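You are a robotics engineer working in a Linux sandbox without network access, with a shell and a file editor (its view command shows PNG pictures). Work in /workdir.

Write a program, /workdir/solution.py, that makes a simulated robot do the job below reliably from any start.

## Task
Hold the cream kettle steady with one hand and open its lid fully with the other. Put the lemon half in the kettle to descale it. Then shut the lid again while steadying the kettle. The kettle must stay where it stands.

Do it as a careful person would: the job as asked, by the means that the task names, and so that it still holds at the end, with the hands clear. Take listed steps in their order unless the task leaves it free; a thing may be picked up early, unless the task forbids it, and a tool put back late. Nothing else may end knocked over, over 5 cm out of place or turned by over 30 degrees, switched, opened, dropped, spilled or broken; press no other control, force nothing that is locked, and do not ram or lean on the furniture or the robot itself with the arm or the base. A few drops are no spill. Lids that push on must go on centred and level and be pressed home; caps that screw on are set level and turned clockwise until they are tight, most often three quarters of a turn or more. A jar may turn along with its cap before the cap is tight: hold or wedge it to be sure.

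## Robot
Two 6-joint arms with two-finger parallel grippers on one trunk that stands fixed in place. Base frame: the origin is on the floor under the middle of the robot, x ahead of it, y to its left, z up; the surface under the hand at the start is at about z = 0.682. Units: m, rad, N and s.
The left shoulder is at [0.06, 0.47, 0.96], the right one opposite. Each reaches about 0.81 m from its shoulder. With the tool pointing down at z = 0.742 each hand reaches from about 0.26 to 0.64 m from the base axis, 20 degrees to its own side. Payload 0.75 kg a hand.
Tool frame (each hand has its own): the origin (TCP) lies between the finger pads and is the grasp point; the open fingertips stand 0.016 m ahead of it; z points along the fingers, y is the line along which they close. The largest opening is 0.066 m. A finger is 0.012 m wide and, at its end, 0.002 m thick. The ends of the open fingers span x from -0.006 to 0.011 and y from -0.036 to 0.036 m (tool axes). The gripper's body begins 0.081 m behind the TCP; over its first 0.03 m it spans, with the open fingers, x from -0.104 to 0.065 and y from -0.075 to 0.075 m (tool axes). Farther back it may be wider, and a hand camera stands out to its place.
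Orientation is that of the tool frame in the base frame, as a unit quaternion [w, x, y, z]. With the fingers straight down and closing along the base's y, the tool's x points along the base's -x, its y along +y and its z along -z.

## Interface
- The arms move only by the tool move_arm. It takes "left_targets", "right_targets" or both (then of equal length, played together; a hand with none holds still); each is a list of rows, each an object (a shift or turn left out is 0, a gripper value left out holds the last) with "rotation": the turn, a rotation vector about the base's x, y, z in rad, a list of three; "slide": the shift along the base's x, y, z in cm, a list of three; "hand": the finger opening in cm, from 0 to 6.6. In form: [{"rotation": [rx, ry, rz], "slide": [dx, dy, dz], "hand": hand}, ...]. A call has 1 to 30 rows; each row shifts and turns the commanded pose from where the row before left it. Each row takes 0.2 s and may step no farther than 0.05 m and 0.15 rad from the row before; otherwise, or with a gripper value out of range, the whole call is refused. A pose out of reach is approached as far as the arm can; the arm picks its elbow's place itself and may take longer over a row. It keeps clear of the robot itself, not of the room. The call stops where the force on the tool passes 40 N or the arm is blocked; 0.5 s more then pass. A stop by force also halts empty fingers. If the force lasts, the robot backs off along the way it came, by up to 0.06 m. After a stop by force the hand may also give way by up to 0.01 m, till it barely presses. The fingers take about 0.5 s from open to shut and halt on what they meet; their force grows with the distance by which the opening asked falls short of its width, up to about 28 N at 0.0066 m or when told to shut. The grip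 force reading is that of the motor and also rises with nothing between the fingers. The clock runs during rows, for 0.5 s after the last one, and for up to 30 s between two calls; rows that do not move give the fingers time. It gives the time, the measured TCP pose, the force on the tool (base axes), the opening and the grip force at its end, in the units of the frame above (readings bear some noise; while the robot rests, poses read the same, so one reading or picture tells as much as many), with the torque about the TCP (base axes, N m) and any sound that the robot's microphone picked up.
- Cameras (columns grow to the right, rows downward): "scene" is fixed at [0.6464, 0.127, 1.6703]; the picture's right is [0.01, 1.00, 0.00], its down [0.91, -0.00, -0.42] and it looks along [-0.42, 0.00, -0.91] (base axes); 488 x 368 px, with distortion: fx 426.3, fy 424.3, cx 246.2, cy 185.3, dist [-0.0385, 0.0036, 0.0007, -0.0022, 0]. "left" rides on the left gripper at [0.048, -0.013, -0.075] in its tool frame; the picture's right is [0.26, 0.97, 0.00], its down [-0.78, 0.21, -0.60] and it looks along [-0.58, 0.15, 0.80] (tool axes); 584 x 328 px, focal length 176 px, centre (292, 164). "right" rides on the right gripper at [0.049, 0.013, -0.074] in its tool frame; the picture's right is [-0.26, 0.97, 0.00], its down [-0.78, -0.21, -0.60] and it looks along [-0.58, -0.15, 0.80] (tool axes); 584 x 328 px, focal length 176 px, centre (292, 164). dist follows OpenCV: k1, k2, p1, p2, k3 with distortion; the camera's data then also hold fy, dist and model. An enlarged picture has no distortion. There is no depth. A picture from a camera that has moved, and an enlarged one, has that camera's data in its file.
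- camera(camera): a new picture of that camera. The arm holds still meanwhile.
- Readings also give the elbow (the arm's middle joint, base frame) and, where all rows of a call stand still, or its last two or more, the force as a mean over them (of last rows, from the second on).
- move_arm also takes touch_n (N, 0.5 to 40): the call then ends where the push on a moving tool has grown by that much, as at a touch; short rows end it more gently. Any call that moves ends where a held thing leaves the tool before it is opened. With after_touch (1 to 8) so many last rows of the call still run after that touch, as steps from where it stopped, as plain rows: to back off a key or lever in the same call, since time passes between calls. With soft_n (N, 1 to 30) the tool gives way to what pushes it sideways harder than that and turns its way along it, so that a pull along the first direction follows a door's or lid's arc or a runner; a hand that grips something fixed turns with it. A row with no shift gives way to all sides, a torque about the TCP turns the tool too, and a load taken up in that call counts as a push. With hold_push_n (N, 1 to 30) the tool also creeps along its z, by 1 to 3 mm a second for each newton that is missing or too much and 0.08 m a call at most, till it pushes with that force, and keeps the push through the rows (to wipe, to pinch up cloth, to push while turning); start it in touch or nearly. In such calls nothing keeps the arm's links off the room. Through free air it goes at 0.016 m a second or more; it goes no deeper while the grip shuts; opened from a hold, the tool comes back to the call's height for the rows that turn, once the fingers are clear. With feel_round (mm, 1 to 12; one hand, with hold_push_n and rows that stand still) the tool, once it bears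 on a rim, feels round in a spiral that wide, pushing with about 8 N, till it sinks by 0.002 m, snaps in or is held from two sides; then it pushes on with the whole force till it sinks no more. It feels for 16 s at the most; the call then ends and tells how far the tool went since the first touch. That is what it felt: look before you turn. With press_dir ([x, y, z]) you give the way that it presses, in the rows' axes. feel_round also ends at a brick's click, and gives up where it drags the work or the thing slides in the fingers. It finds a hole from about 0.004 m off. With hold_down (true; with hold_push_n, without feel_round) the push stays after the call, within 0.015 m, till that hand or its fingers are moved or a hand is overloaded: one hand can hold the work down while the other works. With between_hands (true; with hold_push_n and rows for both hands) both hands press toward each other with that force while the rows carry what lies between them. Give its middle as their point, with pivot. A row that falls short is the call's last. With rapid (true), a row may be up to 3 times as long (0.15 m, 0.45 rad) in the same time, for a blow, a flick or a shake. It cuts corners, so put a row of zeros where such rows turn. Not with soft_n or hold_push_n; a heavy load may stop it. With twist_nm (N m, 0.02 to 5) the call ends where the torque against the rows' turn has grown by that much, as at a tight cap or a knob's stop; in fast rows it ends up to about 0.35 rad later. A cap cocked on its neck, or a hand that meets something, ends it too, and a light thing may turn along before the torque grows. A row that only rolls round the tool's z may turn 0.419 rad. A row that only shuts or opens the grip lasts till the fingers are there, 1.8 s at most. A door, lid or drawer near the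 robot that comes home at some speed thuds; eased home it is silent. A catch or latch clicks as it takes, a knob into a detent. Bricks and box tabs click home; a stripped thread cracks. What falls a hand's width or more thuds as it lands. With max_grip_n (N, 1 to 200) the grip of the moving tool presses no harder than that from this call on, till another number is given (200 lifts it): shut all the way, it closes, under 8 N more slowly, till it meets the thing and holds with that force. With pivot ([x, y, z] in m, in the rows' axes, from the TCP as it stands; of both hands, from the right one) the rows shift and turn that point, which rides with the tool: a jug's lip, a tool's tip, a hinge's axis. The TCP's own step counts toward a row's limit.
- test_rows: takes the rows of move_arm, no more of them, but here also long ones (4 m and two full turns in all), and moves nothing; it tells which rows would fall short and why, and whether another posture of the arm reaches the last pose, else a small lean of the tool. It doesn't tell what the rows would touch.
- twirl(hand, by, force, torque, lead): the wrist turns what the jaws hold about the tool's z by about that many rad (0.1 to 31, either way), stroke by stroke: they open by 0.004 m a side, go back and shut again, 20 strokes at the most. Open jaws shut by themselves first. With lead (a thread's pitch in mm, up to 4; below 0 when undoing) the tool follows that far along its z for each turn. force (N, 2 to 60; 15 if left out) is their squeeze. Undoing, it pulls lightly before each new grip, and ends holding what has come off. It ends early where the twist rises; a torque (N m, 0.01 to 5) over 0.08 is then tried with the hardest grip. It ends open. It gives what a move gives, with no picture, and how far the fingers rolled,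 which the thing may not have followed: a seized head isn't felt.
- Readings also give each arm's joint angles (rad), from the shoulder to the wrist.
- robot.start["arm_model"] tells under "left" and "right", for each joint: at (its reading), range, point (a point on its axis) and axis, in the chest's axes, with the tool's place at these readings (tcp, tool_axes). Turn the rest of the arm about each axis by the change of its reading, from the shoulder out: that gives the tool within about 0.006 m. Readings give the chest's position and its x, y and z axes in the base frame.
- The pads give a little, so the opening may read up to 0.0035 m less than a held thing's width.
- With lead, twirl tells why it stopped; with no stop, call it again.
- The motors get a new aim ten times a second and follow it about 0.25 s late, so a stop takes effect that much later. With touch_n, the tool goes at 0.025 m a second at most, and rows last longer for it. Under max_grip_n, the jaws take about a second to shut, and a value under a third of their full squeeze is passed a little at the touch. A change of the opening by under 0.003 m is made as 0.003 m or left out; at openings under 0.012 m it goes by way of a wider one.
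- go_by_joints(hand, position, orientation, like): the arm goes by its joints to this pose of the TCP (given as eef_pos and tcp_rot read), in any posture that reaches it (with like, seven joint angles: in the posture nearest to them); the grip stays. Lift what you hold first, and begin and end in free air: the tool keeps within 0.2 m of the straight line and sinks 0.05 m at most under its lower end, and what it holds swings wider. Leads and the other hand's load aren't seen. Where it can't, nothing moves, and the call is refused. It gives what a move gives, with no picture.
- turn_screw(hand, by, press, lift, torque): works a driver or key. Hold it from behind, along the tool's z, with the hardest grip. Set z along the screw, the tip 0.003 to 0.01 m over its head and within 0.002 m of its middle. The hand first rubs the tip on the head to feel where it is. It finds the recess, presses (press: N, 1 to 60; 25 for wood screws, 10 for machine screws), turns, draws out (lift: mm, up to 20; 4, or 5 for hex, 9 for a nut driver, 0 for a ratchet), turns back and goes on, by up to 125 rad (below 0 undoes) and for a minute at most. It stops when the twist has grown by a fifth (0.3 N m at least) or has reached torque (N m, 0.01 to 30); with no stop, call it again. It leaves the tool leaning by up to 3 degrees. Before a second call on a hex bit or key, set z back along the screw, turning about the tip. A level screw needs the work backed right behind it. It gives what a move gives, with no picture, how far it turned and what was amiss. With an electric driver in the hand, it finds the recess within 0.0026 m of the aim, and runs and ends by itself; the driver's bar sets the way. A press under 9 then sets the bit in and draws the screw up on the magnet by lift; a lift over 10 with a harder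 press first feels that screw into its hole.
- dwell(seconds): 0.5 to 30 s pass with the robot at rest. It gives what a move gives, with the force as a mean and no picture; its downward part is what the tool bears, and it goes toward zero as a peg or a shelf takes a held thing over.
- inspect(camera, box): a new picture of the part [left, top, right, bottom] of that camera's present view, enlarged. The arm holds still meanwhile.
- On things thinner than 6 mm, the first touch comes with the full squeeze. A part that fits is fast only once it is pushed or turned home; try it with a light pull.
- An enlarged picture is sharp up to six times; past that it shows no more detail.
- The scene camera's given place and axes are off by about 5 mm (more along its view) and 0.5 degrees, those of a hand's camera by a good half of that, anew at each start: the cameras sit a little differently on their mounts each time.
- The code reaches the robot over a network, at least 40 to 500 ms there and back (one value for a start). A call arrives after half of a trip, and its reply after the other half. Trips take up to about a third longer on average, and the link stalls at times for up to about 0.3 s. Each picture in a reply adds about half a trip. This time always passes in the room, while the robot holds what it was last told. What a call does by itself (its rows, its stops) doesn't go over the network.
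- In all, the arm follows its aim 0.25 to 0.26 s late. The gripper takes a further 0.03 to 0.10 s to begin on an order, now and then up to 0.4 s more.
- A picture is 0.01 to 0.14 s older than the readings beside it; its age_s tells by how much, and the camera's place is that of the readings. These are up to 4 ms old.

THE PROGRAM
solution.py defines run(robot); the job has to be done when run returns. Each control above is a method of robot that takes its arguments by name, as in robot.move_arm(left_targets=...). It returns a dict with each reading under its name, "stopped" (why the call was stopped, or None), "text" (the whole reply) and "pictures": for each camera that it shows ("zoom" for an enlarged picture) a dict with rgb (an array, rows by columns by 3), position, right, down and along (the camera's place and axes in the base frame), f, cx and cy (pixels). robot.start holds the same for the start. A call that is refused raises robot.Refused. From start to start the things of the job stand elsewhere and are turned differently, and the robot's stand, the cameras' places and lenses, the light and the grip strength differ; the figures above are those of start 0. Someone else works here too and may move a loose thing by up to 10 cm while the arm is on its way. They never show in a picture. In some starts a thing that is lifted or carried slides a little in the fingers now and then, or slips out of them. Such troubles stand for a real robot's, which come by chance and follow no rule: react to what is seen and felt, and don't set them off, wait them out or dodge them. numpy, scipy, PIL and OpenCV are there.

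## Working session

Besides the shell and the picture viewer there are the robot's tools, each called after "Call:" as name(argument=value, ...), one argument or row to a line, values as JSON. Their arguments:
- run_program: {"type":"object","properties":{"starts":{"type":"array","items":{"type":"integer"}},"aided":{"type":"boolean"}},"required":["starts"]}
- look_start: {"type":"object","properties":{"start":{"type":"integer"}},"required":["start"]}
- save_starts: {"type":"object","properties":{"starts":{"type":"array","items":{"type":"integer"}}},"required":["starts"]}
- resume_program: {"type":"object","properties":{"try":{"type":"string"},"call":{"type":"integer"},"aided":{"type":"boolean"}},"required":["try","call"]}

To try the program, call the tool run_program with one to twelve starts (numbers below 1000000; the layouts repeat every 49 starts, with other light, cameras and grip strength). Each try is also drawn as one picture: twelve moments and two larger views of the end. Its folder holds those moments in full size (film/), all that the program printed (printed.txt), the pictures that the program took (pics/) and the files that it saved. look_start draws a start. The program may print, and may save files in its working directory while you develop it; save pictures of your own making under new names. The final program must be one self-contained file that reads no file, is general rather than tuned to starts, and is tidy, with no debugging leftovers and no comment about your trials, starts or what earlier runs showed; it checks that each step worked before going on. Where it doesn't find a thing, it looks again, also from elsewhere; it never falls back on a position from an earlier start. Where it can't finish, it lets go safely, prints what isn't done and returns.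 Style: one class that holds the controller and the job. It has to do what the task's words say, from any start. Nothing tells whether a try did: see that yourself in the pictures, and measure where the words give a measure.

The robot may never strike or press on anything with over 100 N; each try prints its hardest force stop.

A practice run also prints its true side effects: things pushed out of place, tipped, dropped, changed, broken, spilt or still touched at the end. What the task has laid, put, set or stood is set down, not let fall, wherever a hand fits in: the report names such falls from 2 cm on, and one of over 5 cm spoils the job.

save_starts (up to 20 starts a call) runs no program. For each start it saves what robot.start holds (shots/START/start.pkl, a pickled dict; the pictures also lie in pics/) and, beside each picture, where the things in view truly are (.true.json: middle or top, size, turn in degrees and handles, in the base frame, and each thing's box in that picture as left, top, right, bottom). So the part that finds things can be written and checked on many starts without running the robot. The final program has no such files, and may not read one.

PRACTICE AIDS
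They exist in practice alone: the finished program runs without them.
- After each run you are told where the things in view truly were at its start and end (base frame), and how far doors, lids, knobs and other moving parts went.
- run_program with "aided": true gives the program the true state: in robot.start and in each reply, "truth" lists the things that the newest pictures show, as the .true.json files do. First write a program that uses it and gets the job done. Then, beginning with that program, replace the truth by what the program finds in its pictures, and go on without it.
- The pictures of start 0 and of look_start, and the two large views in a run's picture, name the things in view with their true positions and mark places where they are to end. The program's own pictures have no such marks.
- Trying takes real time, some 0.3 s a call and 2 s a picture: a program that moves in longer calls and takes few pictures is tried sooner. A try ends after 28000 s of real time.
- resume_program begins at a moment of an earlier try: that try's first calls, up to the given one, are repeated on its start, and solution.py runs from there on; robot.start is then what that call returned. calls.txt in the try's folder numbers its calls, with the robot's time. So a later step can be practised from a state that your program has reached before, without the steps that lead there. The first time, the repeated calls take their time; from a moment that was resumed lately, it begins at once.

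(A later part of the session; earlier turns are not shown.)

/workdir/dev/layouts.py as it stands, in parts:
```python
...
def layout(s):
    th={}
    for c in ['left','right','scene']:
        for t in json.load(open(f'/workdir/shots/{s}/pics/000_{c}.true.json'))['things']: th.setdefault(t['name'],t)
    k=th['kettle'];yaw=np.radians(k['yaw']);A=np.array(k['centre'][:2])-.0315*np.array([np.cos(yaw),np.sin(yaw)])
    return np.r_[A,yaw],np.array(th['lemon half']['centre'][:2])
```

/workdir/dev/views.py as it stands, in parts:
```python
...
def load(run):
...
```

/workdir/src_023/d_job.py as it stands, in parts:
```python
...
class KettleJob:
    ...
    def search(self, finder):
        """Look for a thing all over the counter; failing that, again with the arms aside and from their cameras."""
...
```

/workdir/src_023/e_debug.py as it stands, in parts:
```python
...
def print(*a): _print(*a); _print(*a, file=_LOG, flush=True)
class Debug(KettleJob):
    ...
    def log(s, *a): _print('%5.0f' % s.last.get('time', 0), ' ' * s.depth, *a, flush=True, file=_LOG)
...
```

```bash
cd /workdir && python -c "
import pickle;st=pickle.load(open('shots/0/start.pkl','rb'));print(str(st['arm_model']['right'])[:900])"; sed -n '/> hold_kettle/,/after open_lid/p' runs/023_start7/log.txt | head -60 | cut -c1-170; sed -n '/> lift_with/,/after lift/p' runs/023_start1/log.txt | cut -c1-170
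```

```text
{'at': [1.08437, 0.50545, 0.0, 0.83462, 0.0007, 1.81567, 1.08263], 'range': [[-3.05433, 3.05433], [-1.81514, 1.22173], [0.0, 0.0], [0.03491, 3.10669], [-3.05433, 3.05433], [-1.8326, 2.19911], [-3.05433, 3.05433]], 'point': [[0.06, -0.47, -0.048], [0.06, -0.47, 0.0], [0.06, -0.47, 0.0], [0.1523, -0.2955, 0.2337], [0.2433, -0.1234, 0.2794], [0.2888, -0.0374, 0.3023], [0.288, -0.0386, 0.1976]], 'axis': [[0.0, 0.0, 1.0], [-0.884, 0.4674, 0.0], [0.0, 0.0, 0.0], [-0.884, 0.4674, 0.0], [0.4551, 0.8606, 0.2287], [-0.8841, 0.4673, 0.0006], [-0.0071, -0.0122, -0.9999]], 'slides': [False, False, False, False, False, False, False], 'tcp': [0.2874, -0.0398, 0.1026], 'tool_axes': [[-1.0, -0.001, 0.0064], [-0.0011, 0.9999, -0.0122], [-0.0063, -0.0122, -0.9999]]}
    9   > hold_kettle
    9    plan right 1.3 {'at': 22.0, 'azimuth': 90.0, 'elevation': 24.0, 'flip': 1.0, 'roll': 0.0, 'shy': -0.003}
   16    gap r 0.044 -> 0.0439 0.1
   22    see 9 right 0.49 n88 s5 ok K [0.411 0.112 3.002] lid 0.0 L [0. 0. 0. 0. 0.] [ -8.   8. -10. -60.  25.  32.]
   25    move r err [ 0.1 -0.6 -1.6] calls 1 F17 strain 0.8
   25    see 10 right 0.46 n83 s1 ok K [0.41  0.112 2.999] lid 0.0 L [0. 0. 0. 0. 0.] [ -7.   7. -11. -69.  23.  33.]
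   27    move r err [-0.5 -0.2 -0.6] calls 1 F18 strain 1.1
   28    gap r 0.0 -> 0.0198 32.9
   30    lean r [-1.5  0.  -5. ] moved [-0.3 -0.1 -0.4] F13 gap 0.0198
   30   TRUE after hold_kettle K [0.371, 0.121] 173.0 tilt 0 lid -0.0 L [0.343, -0.124, 0.695] tilt 0
   30   > grip_knob
   30    knob {'azimuth': 0.0, 'elevation': 1.13, 'follow': 0.6, 'flip': 1.0, 'sweep': 1.43}
   31    gap l 0.048 -> 0.048 0.1
   33    see 11 left 0.59 n110 s1 ok lw0.62 K [0.408 0.114 2.995] lid 0.7 L [0. 0. 0. 0. 0.] [  2.   7.  -4.  -5.  -8. -11.]
   36    move l err [-0.3  1.1 -1.6] calls 1 F7 strain 0.7
   36    see 12 left 0.52 n71 s1 ok lw0.55 K [0.408 0.114 2.993] lid 0.6 L [0. 0. 0. 0. 0.] [ 2.  7. -6. -1. -6. -8.]
   37    move l err [-0.5 -1.4  0.3] calls 1 F14 strain 1.5
   38    gap l 0.0 -> 0.0211 32.9
   38   TRUE after grip_knob K [0.372, 0.121] 173.0 tilt 0 lid -0.0 L [0.343, -0.124, 0.695] tilt 0
   38   > free_catch
   39    lean l [0.3 0.  3. ] moved [-0.1 -0.1  0.5] F17 gap 0.0211
   40    lean l [0.6 0.  6. ] moved [0.5 1.  1. ] F26 gap 0.0211
   41    lean r [-2.4  0.  -7.4] moved [-0.7 -0.1 -1.1] F18 gap 0.0198
   42    lean l [0.9 0.  9. ] moved [0.5 2.3 2.7] F20 gap 0.0211
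   43    lean r [-3.3  0.  -9.8] moved [-4.8  2.1 -2.2] F23 gap 0.0198
   44    lean l [ 1.2  0.  12. ] moved [-1.7  5.  13.9] F17 gap 0.0211
   45    lean r [-1.5  0.  -5. ] moved [-7.   2.9 -2.9] F15 gap 0.0196
   45   TRUE after free_catch K [0.378, 0.115] 172.0 tilt 0 lid 11.4 L [0.343, -0.124, 0.695] tilt 0
   50   follow l err [0.4 5.7 5.5] F22 strain [ 1.  -1.4 -1.9]
   50   TRUE  K [0.376, 0.117] 173.0 tilt 2 lid 28.6 L [0.343, -0.124, 0.695] tilt 0
   53   follow l err [1.1 5.5 4.8] F22 strain [ 0.9 -2.9 -2.1]
   53   TRUE  K [0.376, 0.119] 174.0 tilt 2 lid 45.7 L [0.343, -0.124, 0.695] tilt 0
   56   follow l err [0.8 5.6 5.1] F22 strain [ 0.2 -3.6 -0.8]
   56   TRUE  K [0.376, 0.12] 175.0 tilt 3 lid 63.3 L [0.343, -0.124, 0.695] tilt 0
   59   follow l err [1.6 8.5 5.5] F14 strain [ 0.2 -5.5 -4.9]
   59   TRUE  K [0.376, 0.12] 175.0 tilt 3 lid 81.1 L [0.343, -0.124, 0.695] tilt 0
   61   gap l 0.044 -> 0.0438 0.0
   65   move l err [ 0.1  0.4 -0. ] calls 1 F14 strain 0.2
   69   see 13 scene 0.53 n255 s20 ok lw0.41 K [0.413 0.111 3.013] lid 82.1 L [0. 0. 0. 0. 0.] 
   69  TRUE after open_lid K [0.379, 0.116] 173.0 tilt 0 lid 81.9 L [0.343, -0.124, 0.695] tilt 0
  172   > hold_kettle
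  172    plan right 1.3 {'at': 22.0, 'azimuth': 90.0, 'elevation': 24.0, 'flip': 1.0, 'roll': 0.0, 'shy': -0.003}
  173    gap r 0.044 -> 0.0439 0.1
  180    see 30 right 0.48 n94 s3 ok K [0.412 0.11  3.019] lid 81.9 L [ 0.357 -0.103 -0.148  0.235  1.   ] [  7.   7.  -9. -40.  18.  24.]
  182    move r err [-1.  -1.2 -0.2] calls 1 F18 strain 1.7
  182    see 31 right 0.46 n83 s1 ok K [0.412 0.11  3.017] lid 81.9 L [ 0.357 -0.103 -0.148  0.237  1.   ] [  6.   5.  -7. -44.  18.  20.]
  184    move r err [-1.6 -0.9 -1.1] calls 1 F18 strain 1.6
  186    gap r 0.0 -> 0.0199 32.7
  188    lean r [-1.5  0.  -5. ] moved [-0.4  0.4 -0.8] F12 gap 0.0198
  188   TRUE after hold_kettle K [0.379, 0.116] 173.0 tilt 0 lid 81.9 L [0.414, 0.136, 0.716] tilt 117
  188   see 32 scene 0.54 n256 s0 ok lw0.41 K [0.412 0.11  3.021] lid 82.2 L [ 0.357 -0.103 -0.148  0.237  1.   ] 
  188   > grip_knob
  188    knob {'azimuth': 0.0, 'elevation': 1.13, 'follow': 0.6, 'flip': 1.0, 'sweep': 1.43}
  189    gap l 0.048 -> 0.0478 0.1
  194    see 33 left 0.36 n126 s17 ok lw0.32 K [0.411 0.11  3.024] lid 81.9 L [ 0.356 -0.104 -0.15   0.239  1.   ] [ 14.   9. -15. -42.  -1.   6.]
  197    move l err [-0.9 -0.5 -0.4] calls 1 F12 strain 2.0
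  197    see 34 left 0.42 n99 s6 ok lw0.42 K [0.41  0.11  3.026] lid 81.9 L [ 0.355 -0.104 -0.15   0.24   1.   ] [ 11.   2.  -7. -42.  -4.  -6.]
  198    move l err [-0.2  0.1 -0.1] calls 1 F12 strain 1.2
  199    gap l 0.0 -> 0.0216 33.2
  199   TRUE after grip_knob K [0.379, 0.116] 174.0 tilt 0 lid 82.0
   71   > lift_with_finger
   73    follow r err [-5.   1.   2.3] F23 strain [ 4.  -1.9  1. ]
   73    TRUE  K [0.472, 0.083] 2.0 tilt 0 lid 22.7 L [0.399, -0.261, 0.695] tilt 0
   79    follow r err [-7.1 12.4 43.5] F25 strain [  9.5  -7.3 -34.8]
   79    TRUE  K [0.472, 0.088] -3.0 tilt 0 lid 78.4 L [0.399, -0.261, 0.695] tilt 0
   83    move r err [-0.4 -0.9 -0. ] calls 1 F21 strain 0.9
   83   TRUE after lift_with_finger K [0.472, 0.088] -4.0 tilt 0 lid 81.9 L [0.399, -0.261, 0.695] tilt 0
```

```bash
cd /workdir && cat > dev/drift.py <<'EOF'
import sys,glob,re,numpy as np
for f in sorted(glob.glob(f'/workdir/runs/{sys.argv[1]}_start*/log.txt')):
    k0=None;o='';prev=(0,0,0);mx=0
    for l in open(f):
        m=re.search(r'TRUE (?:after )?(\w*) ?K \[(\S+), (\S+)\] (\S+) tilt (\d+)',l)
        if not m: continue
        y=np.radians(float(m[4]));k=np.array([float(m[2])-.0315*np.cos(y),float(m[3])-.0315*np.sin(y),float(m[4])]);t=int(m[5])
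        if k0 is None:
            sys.path.insert(0,'/workdir/dev');from layouts import layout
            k0=layout(int(re.search(r'start(\d+)',f)[1])%49)[0].copy();k0[2]=np.degrees(k0[2])
        d=(np.linalg.norm(k[:2]-k0[:2])*1e3,(k[2]-k0[2]+180)%360-180,t)
        if abs(d[0]-prev[0])>=2.5 or abs(d[1]-prev[1])>=2.5 or t!=prev[2]: o+=' | %s %s %.0fmm %.0f° t%d'%(l.split()[0],m[1],*d);prev=d
    print(f.split('/')[-2][4:],o)
EOF
python dev/drift.py 023
```

```text
start0  | 45 free_catch 4mm -2° t1 | 51  1mm 0° t0
start1  | 79  8mm -6° t0
start12  | 52 free_catch 4mm -1° t0 | 70  1mm 1° t2 | 84 open_lid 4mm 0° t0
start15  | 50 free_catch 3mm -1° t1 | 56  1mm -1° t0 | 250  1mm 1° t1 | 260  1mm 1° t0
start19 
start29 
start36 
start40 
start44 
start48  | 45 free_catch 3mm 0° t0 | 54  1mm 0° t1 | 60 open_lid 3mm 0° t0
start5  | 78  1mm 0° t1 | 82 lift_with_finger 0mm 0° t0
start7  | 45 free_catch 9mm -1° t0 | 50  6mm 0° t2 | 56  4mm 2° t3 | 69 open_lid 9mm 0° t0
```

```bash
cd /workdir && for f in runs/023_start*/log.txt runs/019_start*/printed.txt; do if grep -q lift_with $f; then echo "== $f"; sed -n '/> get_under_lid/,/after lift_with/p;/> lower_with/,/after lower_with/p' $f | grep -E "follow|plan|TRUE  " | sed -E 's/K \[.*tilt [0-9]+ lid/lid/; s/ L \[.*//; s/ +/ /g' | tr '\n' ';' | sed -E "s/; [0-9]+ TRUE//g; s/'//g; s/follow . err//g" | tr ';' '\n' | cut -c1-150; fi; done 2>/dev/null | head -120
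```

```text
== runs/023_start1/log.txt
 57 plan right 4.0 {pitch: 38.0, skew: 12.0, last_pitch: 42.0, veer: 15.0, roll: 30.0, lever: 0.055, aside: 0.0, gap: 0.05, flip: 1.0}
 71  [-1.3 1.3 3.2] F25 strain [ 1.4 -1.1 -2.8] lid 2.9
 73  [-5. 1. 2.3] F23 strain [ 4. -1.9 1. ] lid 22.7
 79  [-7.1 12.4 43.5] F25 strain [ 9.5 -7.3 -34.8] lid 78.4
 180 knob {azimuth: 4.61, elevation: 0.52, follow: 0.0, flip: 1.0, sweep: 0.2}
 198  [ 0.2 -0.8 1.8] F26 strain [-0.2 0.8 -1.8] lid 48.8
 204  [0. 0.1 2.1] F30 strain [ 0.3 -0.3 -2.1] lid 2.9
 206  [ 0.3 -0.8 0.4] F30 strain [-0.4 0.4 0.4] lid 2.9
== runs/023_start19/log.txt
 61 plan left 4.5 {pitch: 38.0, skew: 12.0, last_pitch: 42.0, veer: 15.0, roll: 30.0, lever: 0.055, aside: 0.0, gap: 0.05, flip: -1.0}
 80  [-0.6 -0. 0.6] F22 strain [ 0.7 0.1 -0.5] lid 2.9
 84  [-0.5 -0.3 -1.7] F8 strain [0.6 0.3 1.7] lid 27.0
 90  [-2.1 0.6 -1.8] F30 strain [ 1.6 -1.5 0.6] lid 82.0
 372 knob {azimuth: 4.4, elevation: 0.66, follow: 0.0, flip: 1.0, sweep: 0.2}
 389  [-0.5 -0.5 0. ] F6 strain [ 0.2 -0.1 -1. ] lid 45.5
 396  [-0.5 0.6 5.9] F22 strain [-0.3 -0.4 -5.5] lid 2.9
 398  [-0.7 0.5 -0.7] F24 strain [-0.3 -0.8 -0.6] lid 2.9
== runs/023_start5/log.txt
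 52 plan right 4.5 {pitch: 38.0, skew: -12.0, last_pitch: 42.0, veer: -15.0, roll: -0.0, lever: 0.055, aside: -0.018, gap: 0.05, flip: 1.0}
 66  [ 1.7 -0.5 3.5] F18 strain [ 0.7 0.1 -0.5] lid 3.1
 70  [ 0.7 1.5 -2.3] F8 strain [ 0.1 -0.6 2.4] lid 25.8
 78  [-5. -5.4 -4.6] F32 strain [4.3 5.8 0.5] lid 82.0
 211 knob {azimuth: 2.93, elevation: 0.8, follow: 0.0, flip: 1.0, sweep: 0.2}
 229  [ 0.2 -0.9 1.1] F22 strain [-0.6 1.4 -2.2] lid 69.3
 236  [-0.3 -0.4 2.9] F6 strain [ 0.3 0.2 -2.5] lid 2.9
 239  [-0.4 0.9 -2.2] F16 strain [ 0.1 -0.1 1.8] lid 2.9
== runs/019_start1/printed.txt
 114 plan right 7.4 {pitch: 38.0, skew: 24.0, last_pitch: 30.0, veer: 0.0, roll: 30.0, lever: 0.055, aside: 0.0, gap: 0.058, flip: 1.0}
 131  [-0.9 1.2 5.3] F20 strain [ 0.4 -0.4 -5.4] lid 2.9
 134  [ 0.5 -0.4 1. ] F7 strain [ 0.4 -0.1 0.4] lid 26.2
 138  [ 0.4 -1. -0.8] F23 strain [-0. 0.3 0.5] lid 81.9
== runs/019_start30/printed.txt
 42 plan right 4.3 {pitch: 38.0, skew: -12.0, last_pitch: 42.0, veer: -15.0, roll: -0.0, lever: 0.055, aside: -0.018, gap: 0.05, flip: 1.0}
 53  [-0.9 -1.9 1.8] F18 strain [ 0.7 1.3 -1.7] lid 2.9
 57  [-0.2 -0.8 0.2] F8 strain [0.4 0.5 0.4] lid 26.6
 66  [-4.1 -2.4 -2.5] F32 strain [3. 2.9 0.9] lid 82.0
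 208  [-1.5 -1.2 1.5] F25 strain [0.1 0.1 0. ] lid 70.2
 218  [0.1 0.7 2.5] F7 strain [ 0.2 -0.2 -2.2] lid 2.9
 220  [-0.4 0.4 -1. ] F20 strain [ 0. -0. 0.3] lid 2.9
== runs/019_start4/printed.txt
 56 plan left 1.8 {pitch: 38.0, skew: -12.0, last_pitch: 42.0, veer: 0.0, roll: 0.0, lever: 0.055, aside: 0.018, gap: 0.05, flip: -1.0}
 70  [-0.1 1.1 3.2] F18 strain [ 0.2 -0.6 -3.2] lid 2.9
 74  [-0.2 -0.9 0.2] F10 strain [ 0.2 -0. 0.4] lid 25.6
 80  [-0.8 -0.2 -1. ] F19 strain [ 0.5 -0.3 0.6] lid 82.0
 182  [0.1 1.6 0.8] F15 strain [-0.3 -0.8 -0.8] lid 45.1
 189  [0.3 2. 4.2] F13 strain [-0.7 -0.4 -4.4] lid 2.9
 191  [ 0.2 -0.4 0.6] F16 strain [-0.6 0.2 -0.4] lid 2.9
== runs/019_start8/printed.txt
 49 plan right 4.1 {pitch: 38.0, skew: 0.0, last_pitch: 30.0, veer: 15.0, roll: 30.0, lever: 0.055, aside: 0.0, gap: 0.058, flip: 1.0}
 67  [1. 0.1 2.6] F19 strain [-0.1 -0.1 -1.7] lid 2.9
 69  [ 0.2 -1. 0.6] F18 strain [0.3 0.4 0.4] lid 27.3
 75  [-3.3 2.4 -0.3] F20 strain [ 3.3 -2.4 0.3] lid 82.0
 139  [ 0.3 0.6 -0. ] F20 strain [ 0.1 -0. 0.2] lid 50.1
 145  [-0.9 -0.1 0.9] F20 strain [ 0.8 0.2 -0.9] lid 2.9
 147  [ 0.2 -2.1 1.5] F22 strain [-0.7 1.1 0.6] lid 2.9
== runs/019_start9/printed.txt
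 52 plan left 2.0 {pitch: 38.0, skew: 12.0, last_pitch: 42.0, veer: 0.0, roll: 0.0, lever: 0.055, aside: 0.018, gap: 0.05, flip: 1.0}
 66  [-0.5 1.4 4.4] F19 strain [ 0.4 -1. -4.4] lid 2.9
 69  [-0.1 -1.5 -0.8] F11 strain [0.6 0.1 0.8] lid 24.6
 76  [-0.9 0.2 0.3] F25 strain [ 0.9 -0.2 -0.3] lid 82.0
 311  [-0.2 3.1 13.5] F18 strain [-0.9 -1.4 -2.7] lid 64.6
 318  [-0.8 2.3 8.6] F16 strain [-0.4 -1.2 -8.7] lid 2.9
 320  [-0.8 0.2 -1.4] F20 strain [-0. -0.6 0.3] lid 2.9
```

```bash
cd /workdir && ls && wc -l src/*.py && cat build.sh
```

```text
build.sh
dev
log.txt
pics
runs
shots
solution.py
src
src_019
src_023
start0
  243 src/a_geometry.py
  340 src/b_planner.py
  359 src/c_vision.py
  634 src/d_job.py
   73 src/e_debug.py
 1649 total
#!/bin/bash
cd /workdir
cat src/a_geometry.py src/b_planner.py src/c_vision.py src/d_job.py > solution.py
[ "$1" = final ] || cat src/e_debug.py >> solution.py
python -c "import solution"
```

```bash
cd /workdir && cat src/a_geometry.py
```

```text
"""Steady a kettle, open its lid, put a lemon half in it and shut the lid again.

One hand holds the kettle's handle. The other swings the lid by its knob or, where it cannot reach
behind the open lid, frees the catch by the knob and lifts the lid from below with one finger.
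Outline models matched to the pictures give the places of the things and the errors of the arms.

Kettle axes: the origin is on the counter under the middle of the body, x points to the handle,
y runs along the hinge and z is up. Units are m, rad and N.
"""
from types import SimpleNamespace

import cv2
import numpy as np
from scipy.spatial.distance import cdist
from scipy.spatial.transform import Rotation

# ---------------------------------------------------------------- the robot

HANDS = ("left", "right")
OTHER = {"left": "right", "right": "left"}
SIDE = {"left": 1.0, "right": -1.0}
SHOULDER = {hand: np.array([0.06, 0.47 * SIDE[hand], 0.96]) for hand in HANDS}
UPPER_ARM = np.array([0.06, 0.0, 0.3])
FOREARM, TOOL = 0.3, 0.2
JOINT_LOW = np.array([-3.054, -1.815, 0.035, -3.054, -1.833, -3.054])
JOINT_HIGH = np.array([3.054, 1.222, 3.107, 3.054, 2.199, 3.054])
STIFFNESS = np.array([110.0, 145.0, 200.0, 40.0, 40.0, 10.0])  # N m / rad
WIDE = 0.066
FINGERTIP, PAD_MIDDLE = 0.015, 0.0025  # along the tool's z and x
COUNTER = 0.682
CLUTTER_TOP, CLUTTER_BACK = 0.79, 0.72  # the arms keep above and in front of the other things
BOARD_FRONT, BOARD_TOP = 0.18, 0.833  # the board that carries the arms
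X, Y, Z = np.eye(3)

# Balls that fill a finger from its tip back, as x, y beyond the pad, z and radius in tool axes.
FINGER_BALLS = np.array(
    [[0.001, 0.002, 0.011, 0.005]]
    + [[side * x, y, z, radius] for x, y, z, radius in (
        (0.006, 0.004, 0.0, 0.005), (0.010, 0.007, -0.015, 0.007),
        (0.013, 0.011, -0.032, 0.011), (0.016, 0.015, -0.055, 0.017)) for side in (1, -1)])
PALM_BALLS = np.array(
    [[x, y, -0.089, 0.021] for x in (-0.014, 0.014) for y in (-0.06, -0.03, 0.0, 0.03, 0.06)]
    + [[0.05, y, -0.086, 0.021] for y in (-0.014, 0.014)]
    + [[-0.008, y, -0.12, 0.035] for y in (-0.015, 0.015)]
    + [[-0.055, 0.0, -0.112, 0.028], [-0.083, 0.0, -0.112, 0.032], [0.0, 0.0, -0.16, 0.04]])
BALL_RADII = np.r_[np.repeat(FINGER_BALLS[:, 3], 2), PALM_BALLS[:, 3], np.full(9, 0.047)]
BALLS = np.arange(len(BALL_RADII))  # the fingers' come first, in pairs from the tips back

# ---------------------------------------------------------------- the things

BODY_HEIGHTS = np.array([0.0134, 0.05, 0.11, 0.1915])
BODY_RADII = np.array([0.0775, 0.0769, 0.0664, 0.0598])
RIM_RADIUS, RIM_TOP = 0.0576, 0.196
LID_RADIUS, LID_FRONT, LID_BOTTOM, LID_TOP = 0.0584, -0.047, 0.1925, 0.204
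HINGE = np.array([0.0615, 0.0, 0.199])
KNOB, KNOB_RADIUS = np.array([-0.0135, 0.0, 0.2225]), 0.0118
SPOUT = np.array([-0.064, 0.0, 0.183])
SWITCH = np.array([0.05, -0.087, 0.022])
HANDLE_RADIUS = 0.0108
HANDLE_KNOTS = np.array([[0.055, 0.1758], [0.08, 0.1795], [0.1048, 0.1781], [0.1132, 0.173],
                         [0.1182, 0.1647], [0.122, 0.1412], [0.1251, 0.0896], [0.1211, 0.0575],
                         [0.1135, 0.0485], [0.1015, 0.0441], [0.07, 0.0394]])
AJAR, OPEN = np.radians(2.9), np.radians(82.0)  # resting on the catch; against the stop
LEMON_RADIUS = 0.026


# ---------------------------------------------------------------- geometry

def unit(vectors):
    vectors = np.asarray(vectors, float)
    return vectors / np.maximum(np.linalg.norm(vectors, axis=-1, keepdims=True), 1e-12)


def spin(axis, angle):
    """Rotation matrices about the x, y or z axis (0, 1, 2) for an array of angles."""
    angle = np.asarray(angle, float)
    a, b = (axis + 1) % 3, (axis + 2) % 3
    turn = np.zeros(angle.shape + (3, 3))
    turn[..., axis, axis] = 1.0
    turn[..., a, a] = turn[..., b, b] = np.cos(angle)
    turn[..., b, a] = np.sin(angle)
    turn[..., a, b] = -np.sin(angle)
    return turn


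def turned(turn, vectors):
    return (turn @ np.asarray(vectors, float)[..., None])[..., 0]


def turn_between(start, end):
    return Rotation.from_matrix(end @ start.T).as_rotvec()


def resample(curve, count):
    """Evenly spaced points along a polyline."""
    length = np.r_[0.0, np.cumsum(np.linalg.norm(np.diff(curve, axis=0), axis=1))]
    at = np.linspace(0.0, length[-1], count)
    return np.stack([np.interp(at, length, column) for column in curve.T], axis=1)


HANDLE = resample(np.insert(HANDLE_KNOTS, 1, 0.0, axis=1), 46)
HANDLE_TANGENTS = unit(np.gradient(HANDLE, axis=0))


def swung(points, angle):
    """Where points of the shut lid lie when the lid is open by this angle."""
    return HINGE + turned(spin(1, angle), points - HINGE)


def cut_side_up(lemon):
    return lemon[4] > 0.5


def lemon_frame(lemon):
    """The middle of the lemon's cut side and its axes, z toward the dome.

    A lemon is given by x, y, its lean about x and y, and 1 if its cut side is up or else 0.
    """
    x, y, about_x, about_y, up = lemon
    return np.array([x, y, COUNTER + up * LEMON_RADIUS]), spin(1, about_y) @ spin(0, about_x + up * np.pi)


def tool_turn(azimuth, elevation, flip, across=Z):
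    """The tool's axes when it comes from this direction and closes at right angles to `across`."""
    z = -np.stack(np.broadcast_arrays(np.cos(elevation) * np.cos(azimuth),
                                      np.cos(elevation) * np.sin(azimuth), np.sin(elevation)), -1)
    y = unit(np.cross(across, z)) * np.asarray(flip)[..., None]
    return np.stack([np.cross(y, z), y, z], axis=-1)


def grid(*axes):
    return [values.ravel() for values in np.meshgrid(*axes, indexing="ij")]


# ---------------------------------------------------------------- kinematics

def forward(hand, joints):
    """The TCP, the tool's axes, the elbow and the wrist for joint vectors."""
    waist, shoulder, elbow, roll, pitch, twist = np.moveaxis(joints, -1, 0)
    turn = spin(2, waist) @ spin(1, shoulder)
    elbow_at = SHOULDER[hand] + turn @ UPPER_ARM
    turn = turn @ spin(1, elbow)
    wrist_at = elbow_at + FOREARM * turn[..., 2]
    turn = turn @ spin(2, roll) @ spin(1, pitch) @ spin(2, twist)
    return wrist_at + TOOL * turn[..., 2], turn, elbow_at, wrist_at


def inverse(hand, position, turn, bend):
    """Joint vectors for tool poses, the wrist bent to this side (1 or -1); NaN out of reach."""
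    wrist = position - TOOL * turn[..., 2] - SHOULDER[hand]
    upper, crook = np.linalg.norm(UPPER_ARM), np.arctan2(UPPER_ARM[0], UPPER_ARM[2])
    cosine = ((wrist ** 2).sum(-1) - upper ** 2 - FOREARM ** 2) / (2 * upper * FOREARM)
    fold = np.arccos(np.where(np.abs(cosine) <= 1, cosine, np.nan))
    waist = np.arctan2(wrist[..., 1], wrist[..., 0])
    lean = (np.arctan2(np.hypot(wrist[..., 0], wrist[..., 1]), wrist[..., 2])
            - np.arctan2(FOREARM * np.sin(fold), upper + FOREARM * np.cos(fold)))
    rest = np.swapaxes(spin(2, waist) @ spin(1, lean + fold), -1, -2) @ turn
    return np.stack([waist, lean - crook, fold + crook,
                     np.arctan2(bend * rest[..., 1, 2], bend * rest[..., 0, 2]),
                     bend * np.arccos(np.clip(rest[..., 2, 2], -1, 1)),
                     np.arctan2(bend * rest[..., 2, 1], -bend * rest[..., 2, 0])], axis=-1)


def jacobian(hand, joints):
    """How the TCP moves with each joint."""
    moved = forward(hand, joints + 1e-6 * np.eye(6))[0]
    return (moved - forward(hand, joints)[0]).T / 1e-6


def lag(hand, joints):
    """How far each joint's command leads its reading: a share for the weight, and friction's either way."""
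    position, turn, elbow, wrist = forward(hand, joints)
    outward = turned(spin(2, joints[0]), X)
    about_elbow = (0.8 * wrist + 0.9 * (position - 0.1 * turn[:, 2]) - 1.7 * elbow) @ outward
    about_shoulder = about_elbow + 2.7 * (elbow - SHOULDER[hand]) @ outward
    return (np.array([0.0, -0.0028 - 0.0242 * about_shoulder, 0.0015 - 0.0125 * about_elbow, 0.0, -0.0007, 0.0]),
            np.array([0.0035, 0.0098 + 0.0109 * about_shoulder, 0.0088, 0.003, 0.005, 0.003]))


def limit_room(joints):
    return np.minimum(joints - JOINT_LOW, JOINT_HIGH - joints).min(-1)


# ---------------------------------------------------------------- clearances

def arm_balls(hand, joints, gap):
    """Centres of the balls (see BALL_RADII) that fill the gripper and the arm."""
    position, turn, elbow, wrist = forward(hand, joints)
    sides = np.tile([1.0, -1.0], len(FINGER_BALLS))[:, None]
    fingers = np.repeat(FINGER_BALLS[:, :3], 2, axis=0) * (X + Z + sides * Y)
    fingers = fingers + sides * Y * np.broadcast_to(gap, joints.shape[:-1])[..., None, None] / 2
    palm = np.broadcast_to(PALM_BALLS[:, :3], joints.shape[:-1] + (len(PALM_BALLS), 3))
    gripper = np.concatenate([fingers, palm], -2) @ np.swapaxes(turn, -1, -2) + position[..., None, :]
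    links = [wrist + (elbow - wrist) * share for share in np.linspace(0.0, 1.0, 7)]
    links += [elbow + (SHOULDER[hand] - elbow) * share for share in (0.25, 0.5)]
    return np.concatenate([gripper, np.stack(links, -2)], -2)


def kettle_distance(points, lid):
    """Distance from points in kettle axes to the kettle with its lid at this angle."""
    radius, height = np.hypot(points[..., 0], points[..., 1]), points[..., 2]
    wall = np.hypot(radius - np.interp(height, BODY_HEIGHTS, BODY_RADII),
                    np.maximum(height - RIM_TOP, 0.0))
    shut = swung(points, -np.asarray(lid))
    beside = np.maximum(np.hypot(shut[..., 0], shut[..., 1]) - LID_RADIUS, LID_FRONT - shut[..., 0])
    beyond = np.maximum(shut[..., 2] - LID_TOP, LID_BOTTOM - shut[..., 2])
    disc = np.hypot(np.maximum(beside, 0.0), np.maximum(beyond, 0.0))
    handle = cdist(points.reshape(-1, 3), HANDLE[::2]).min(1).reshape(radius.shape) - HANDLE_RADIUS
    return np.min([wall, disc, handle, np.linalg.norm(shut - KNOB, axis=-1) - KNOB_RADIUS,
                   np.linalg.norm(points - SPOUT, axis=-1) - 0.014,
                   np.linalg.norm(points - SWITCH, axis=-1) - 0.045], axis=0)


def room_distance(points):
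    """Distance to the counter, the robot's board and the space left to the other things."""
    x, y, z = np.moveaxis(points, -1, 0)
    board = np.hypot(np.maximum(x - BOARD_FRONT, 0.0), np.maximum(z - BOARD_TOP, 0.0))
    outside = np.maximum(np.minimum(0.17 - y, 0.63 - x), 0.0)
    clutter = np.hypot(outside, np.maximum(z - CLUTTER_TOP, 0.0))
    return np.min([z - COUNTER, board, clutter, CLUTTER_BACK - x], axis=0)


def in_kettle_axes(kettle, points):
    """Points of the base frame in the axes of a kettle given by its x, y and yaw."""
    return (points - [kettle[0], kettle[1], COUNTER]) @ spin(2, kettle[2])


def clearance(balls, kettle, lid):
    """The room between each of an arm's balls and the kettle or the furniture."""
    from_kettle = kettle_distance(in_kettle_axes(kettle, balls), np.asarray(lid)[..., None])
    return np.minimum(from_kettle, room_distance(balls)) - BALL_RADII


def room_between(balls, others):
    """The room between each of an arm's balls and the other arm's."""
    gaps = (cdist(balls.reshape(-1, 3), others) - BALL_RADII).min(1)
    return gaps.reshape(balls.shape[:-1]) - BALL_RADII


def shortfall(value, wanted, scale):
    return (np.maximum(wanted - value, 0.0) / scale) ** 2
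```

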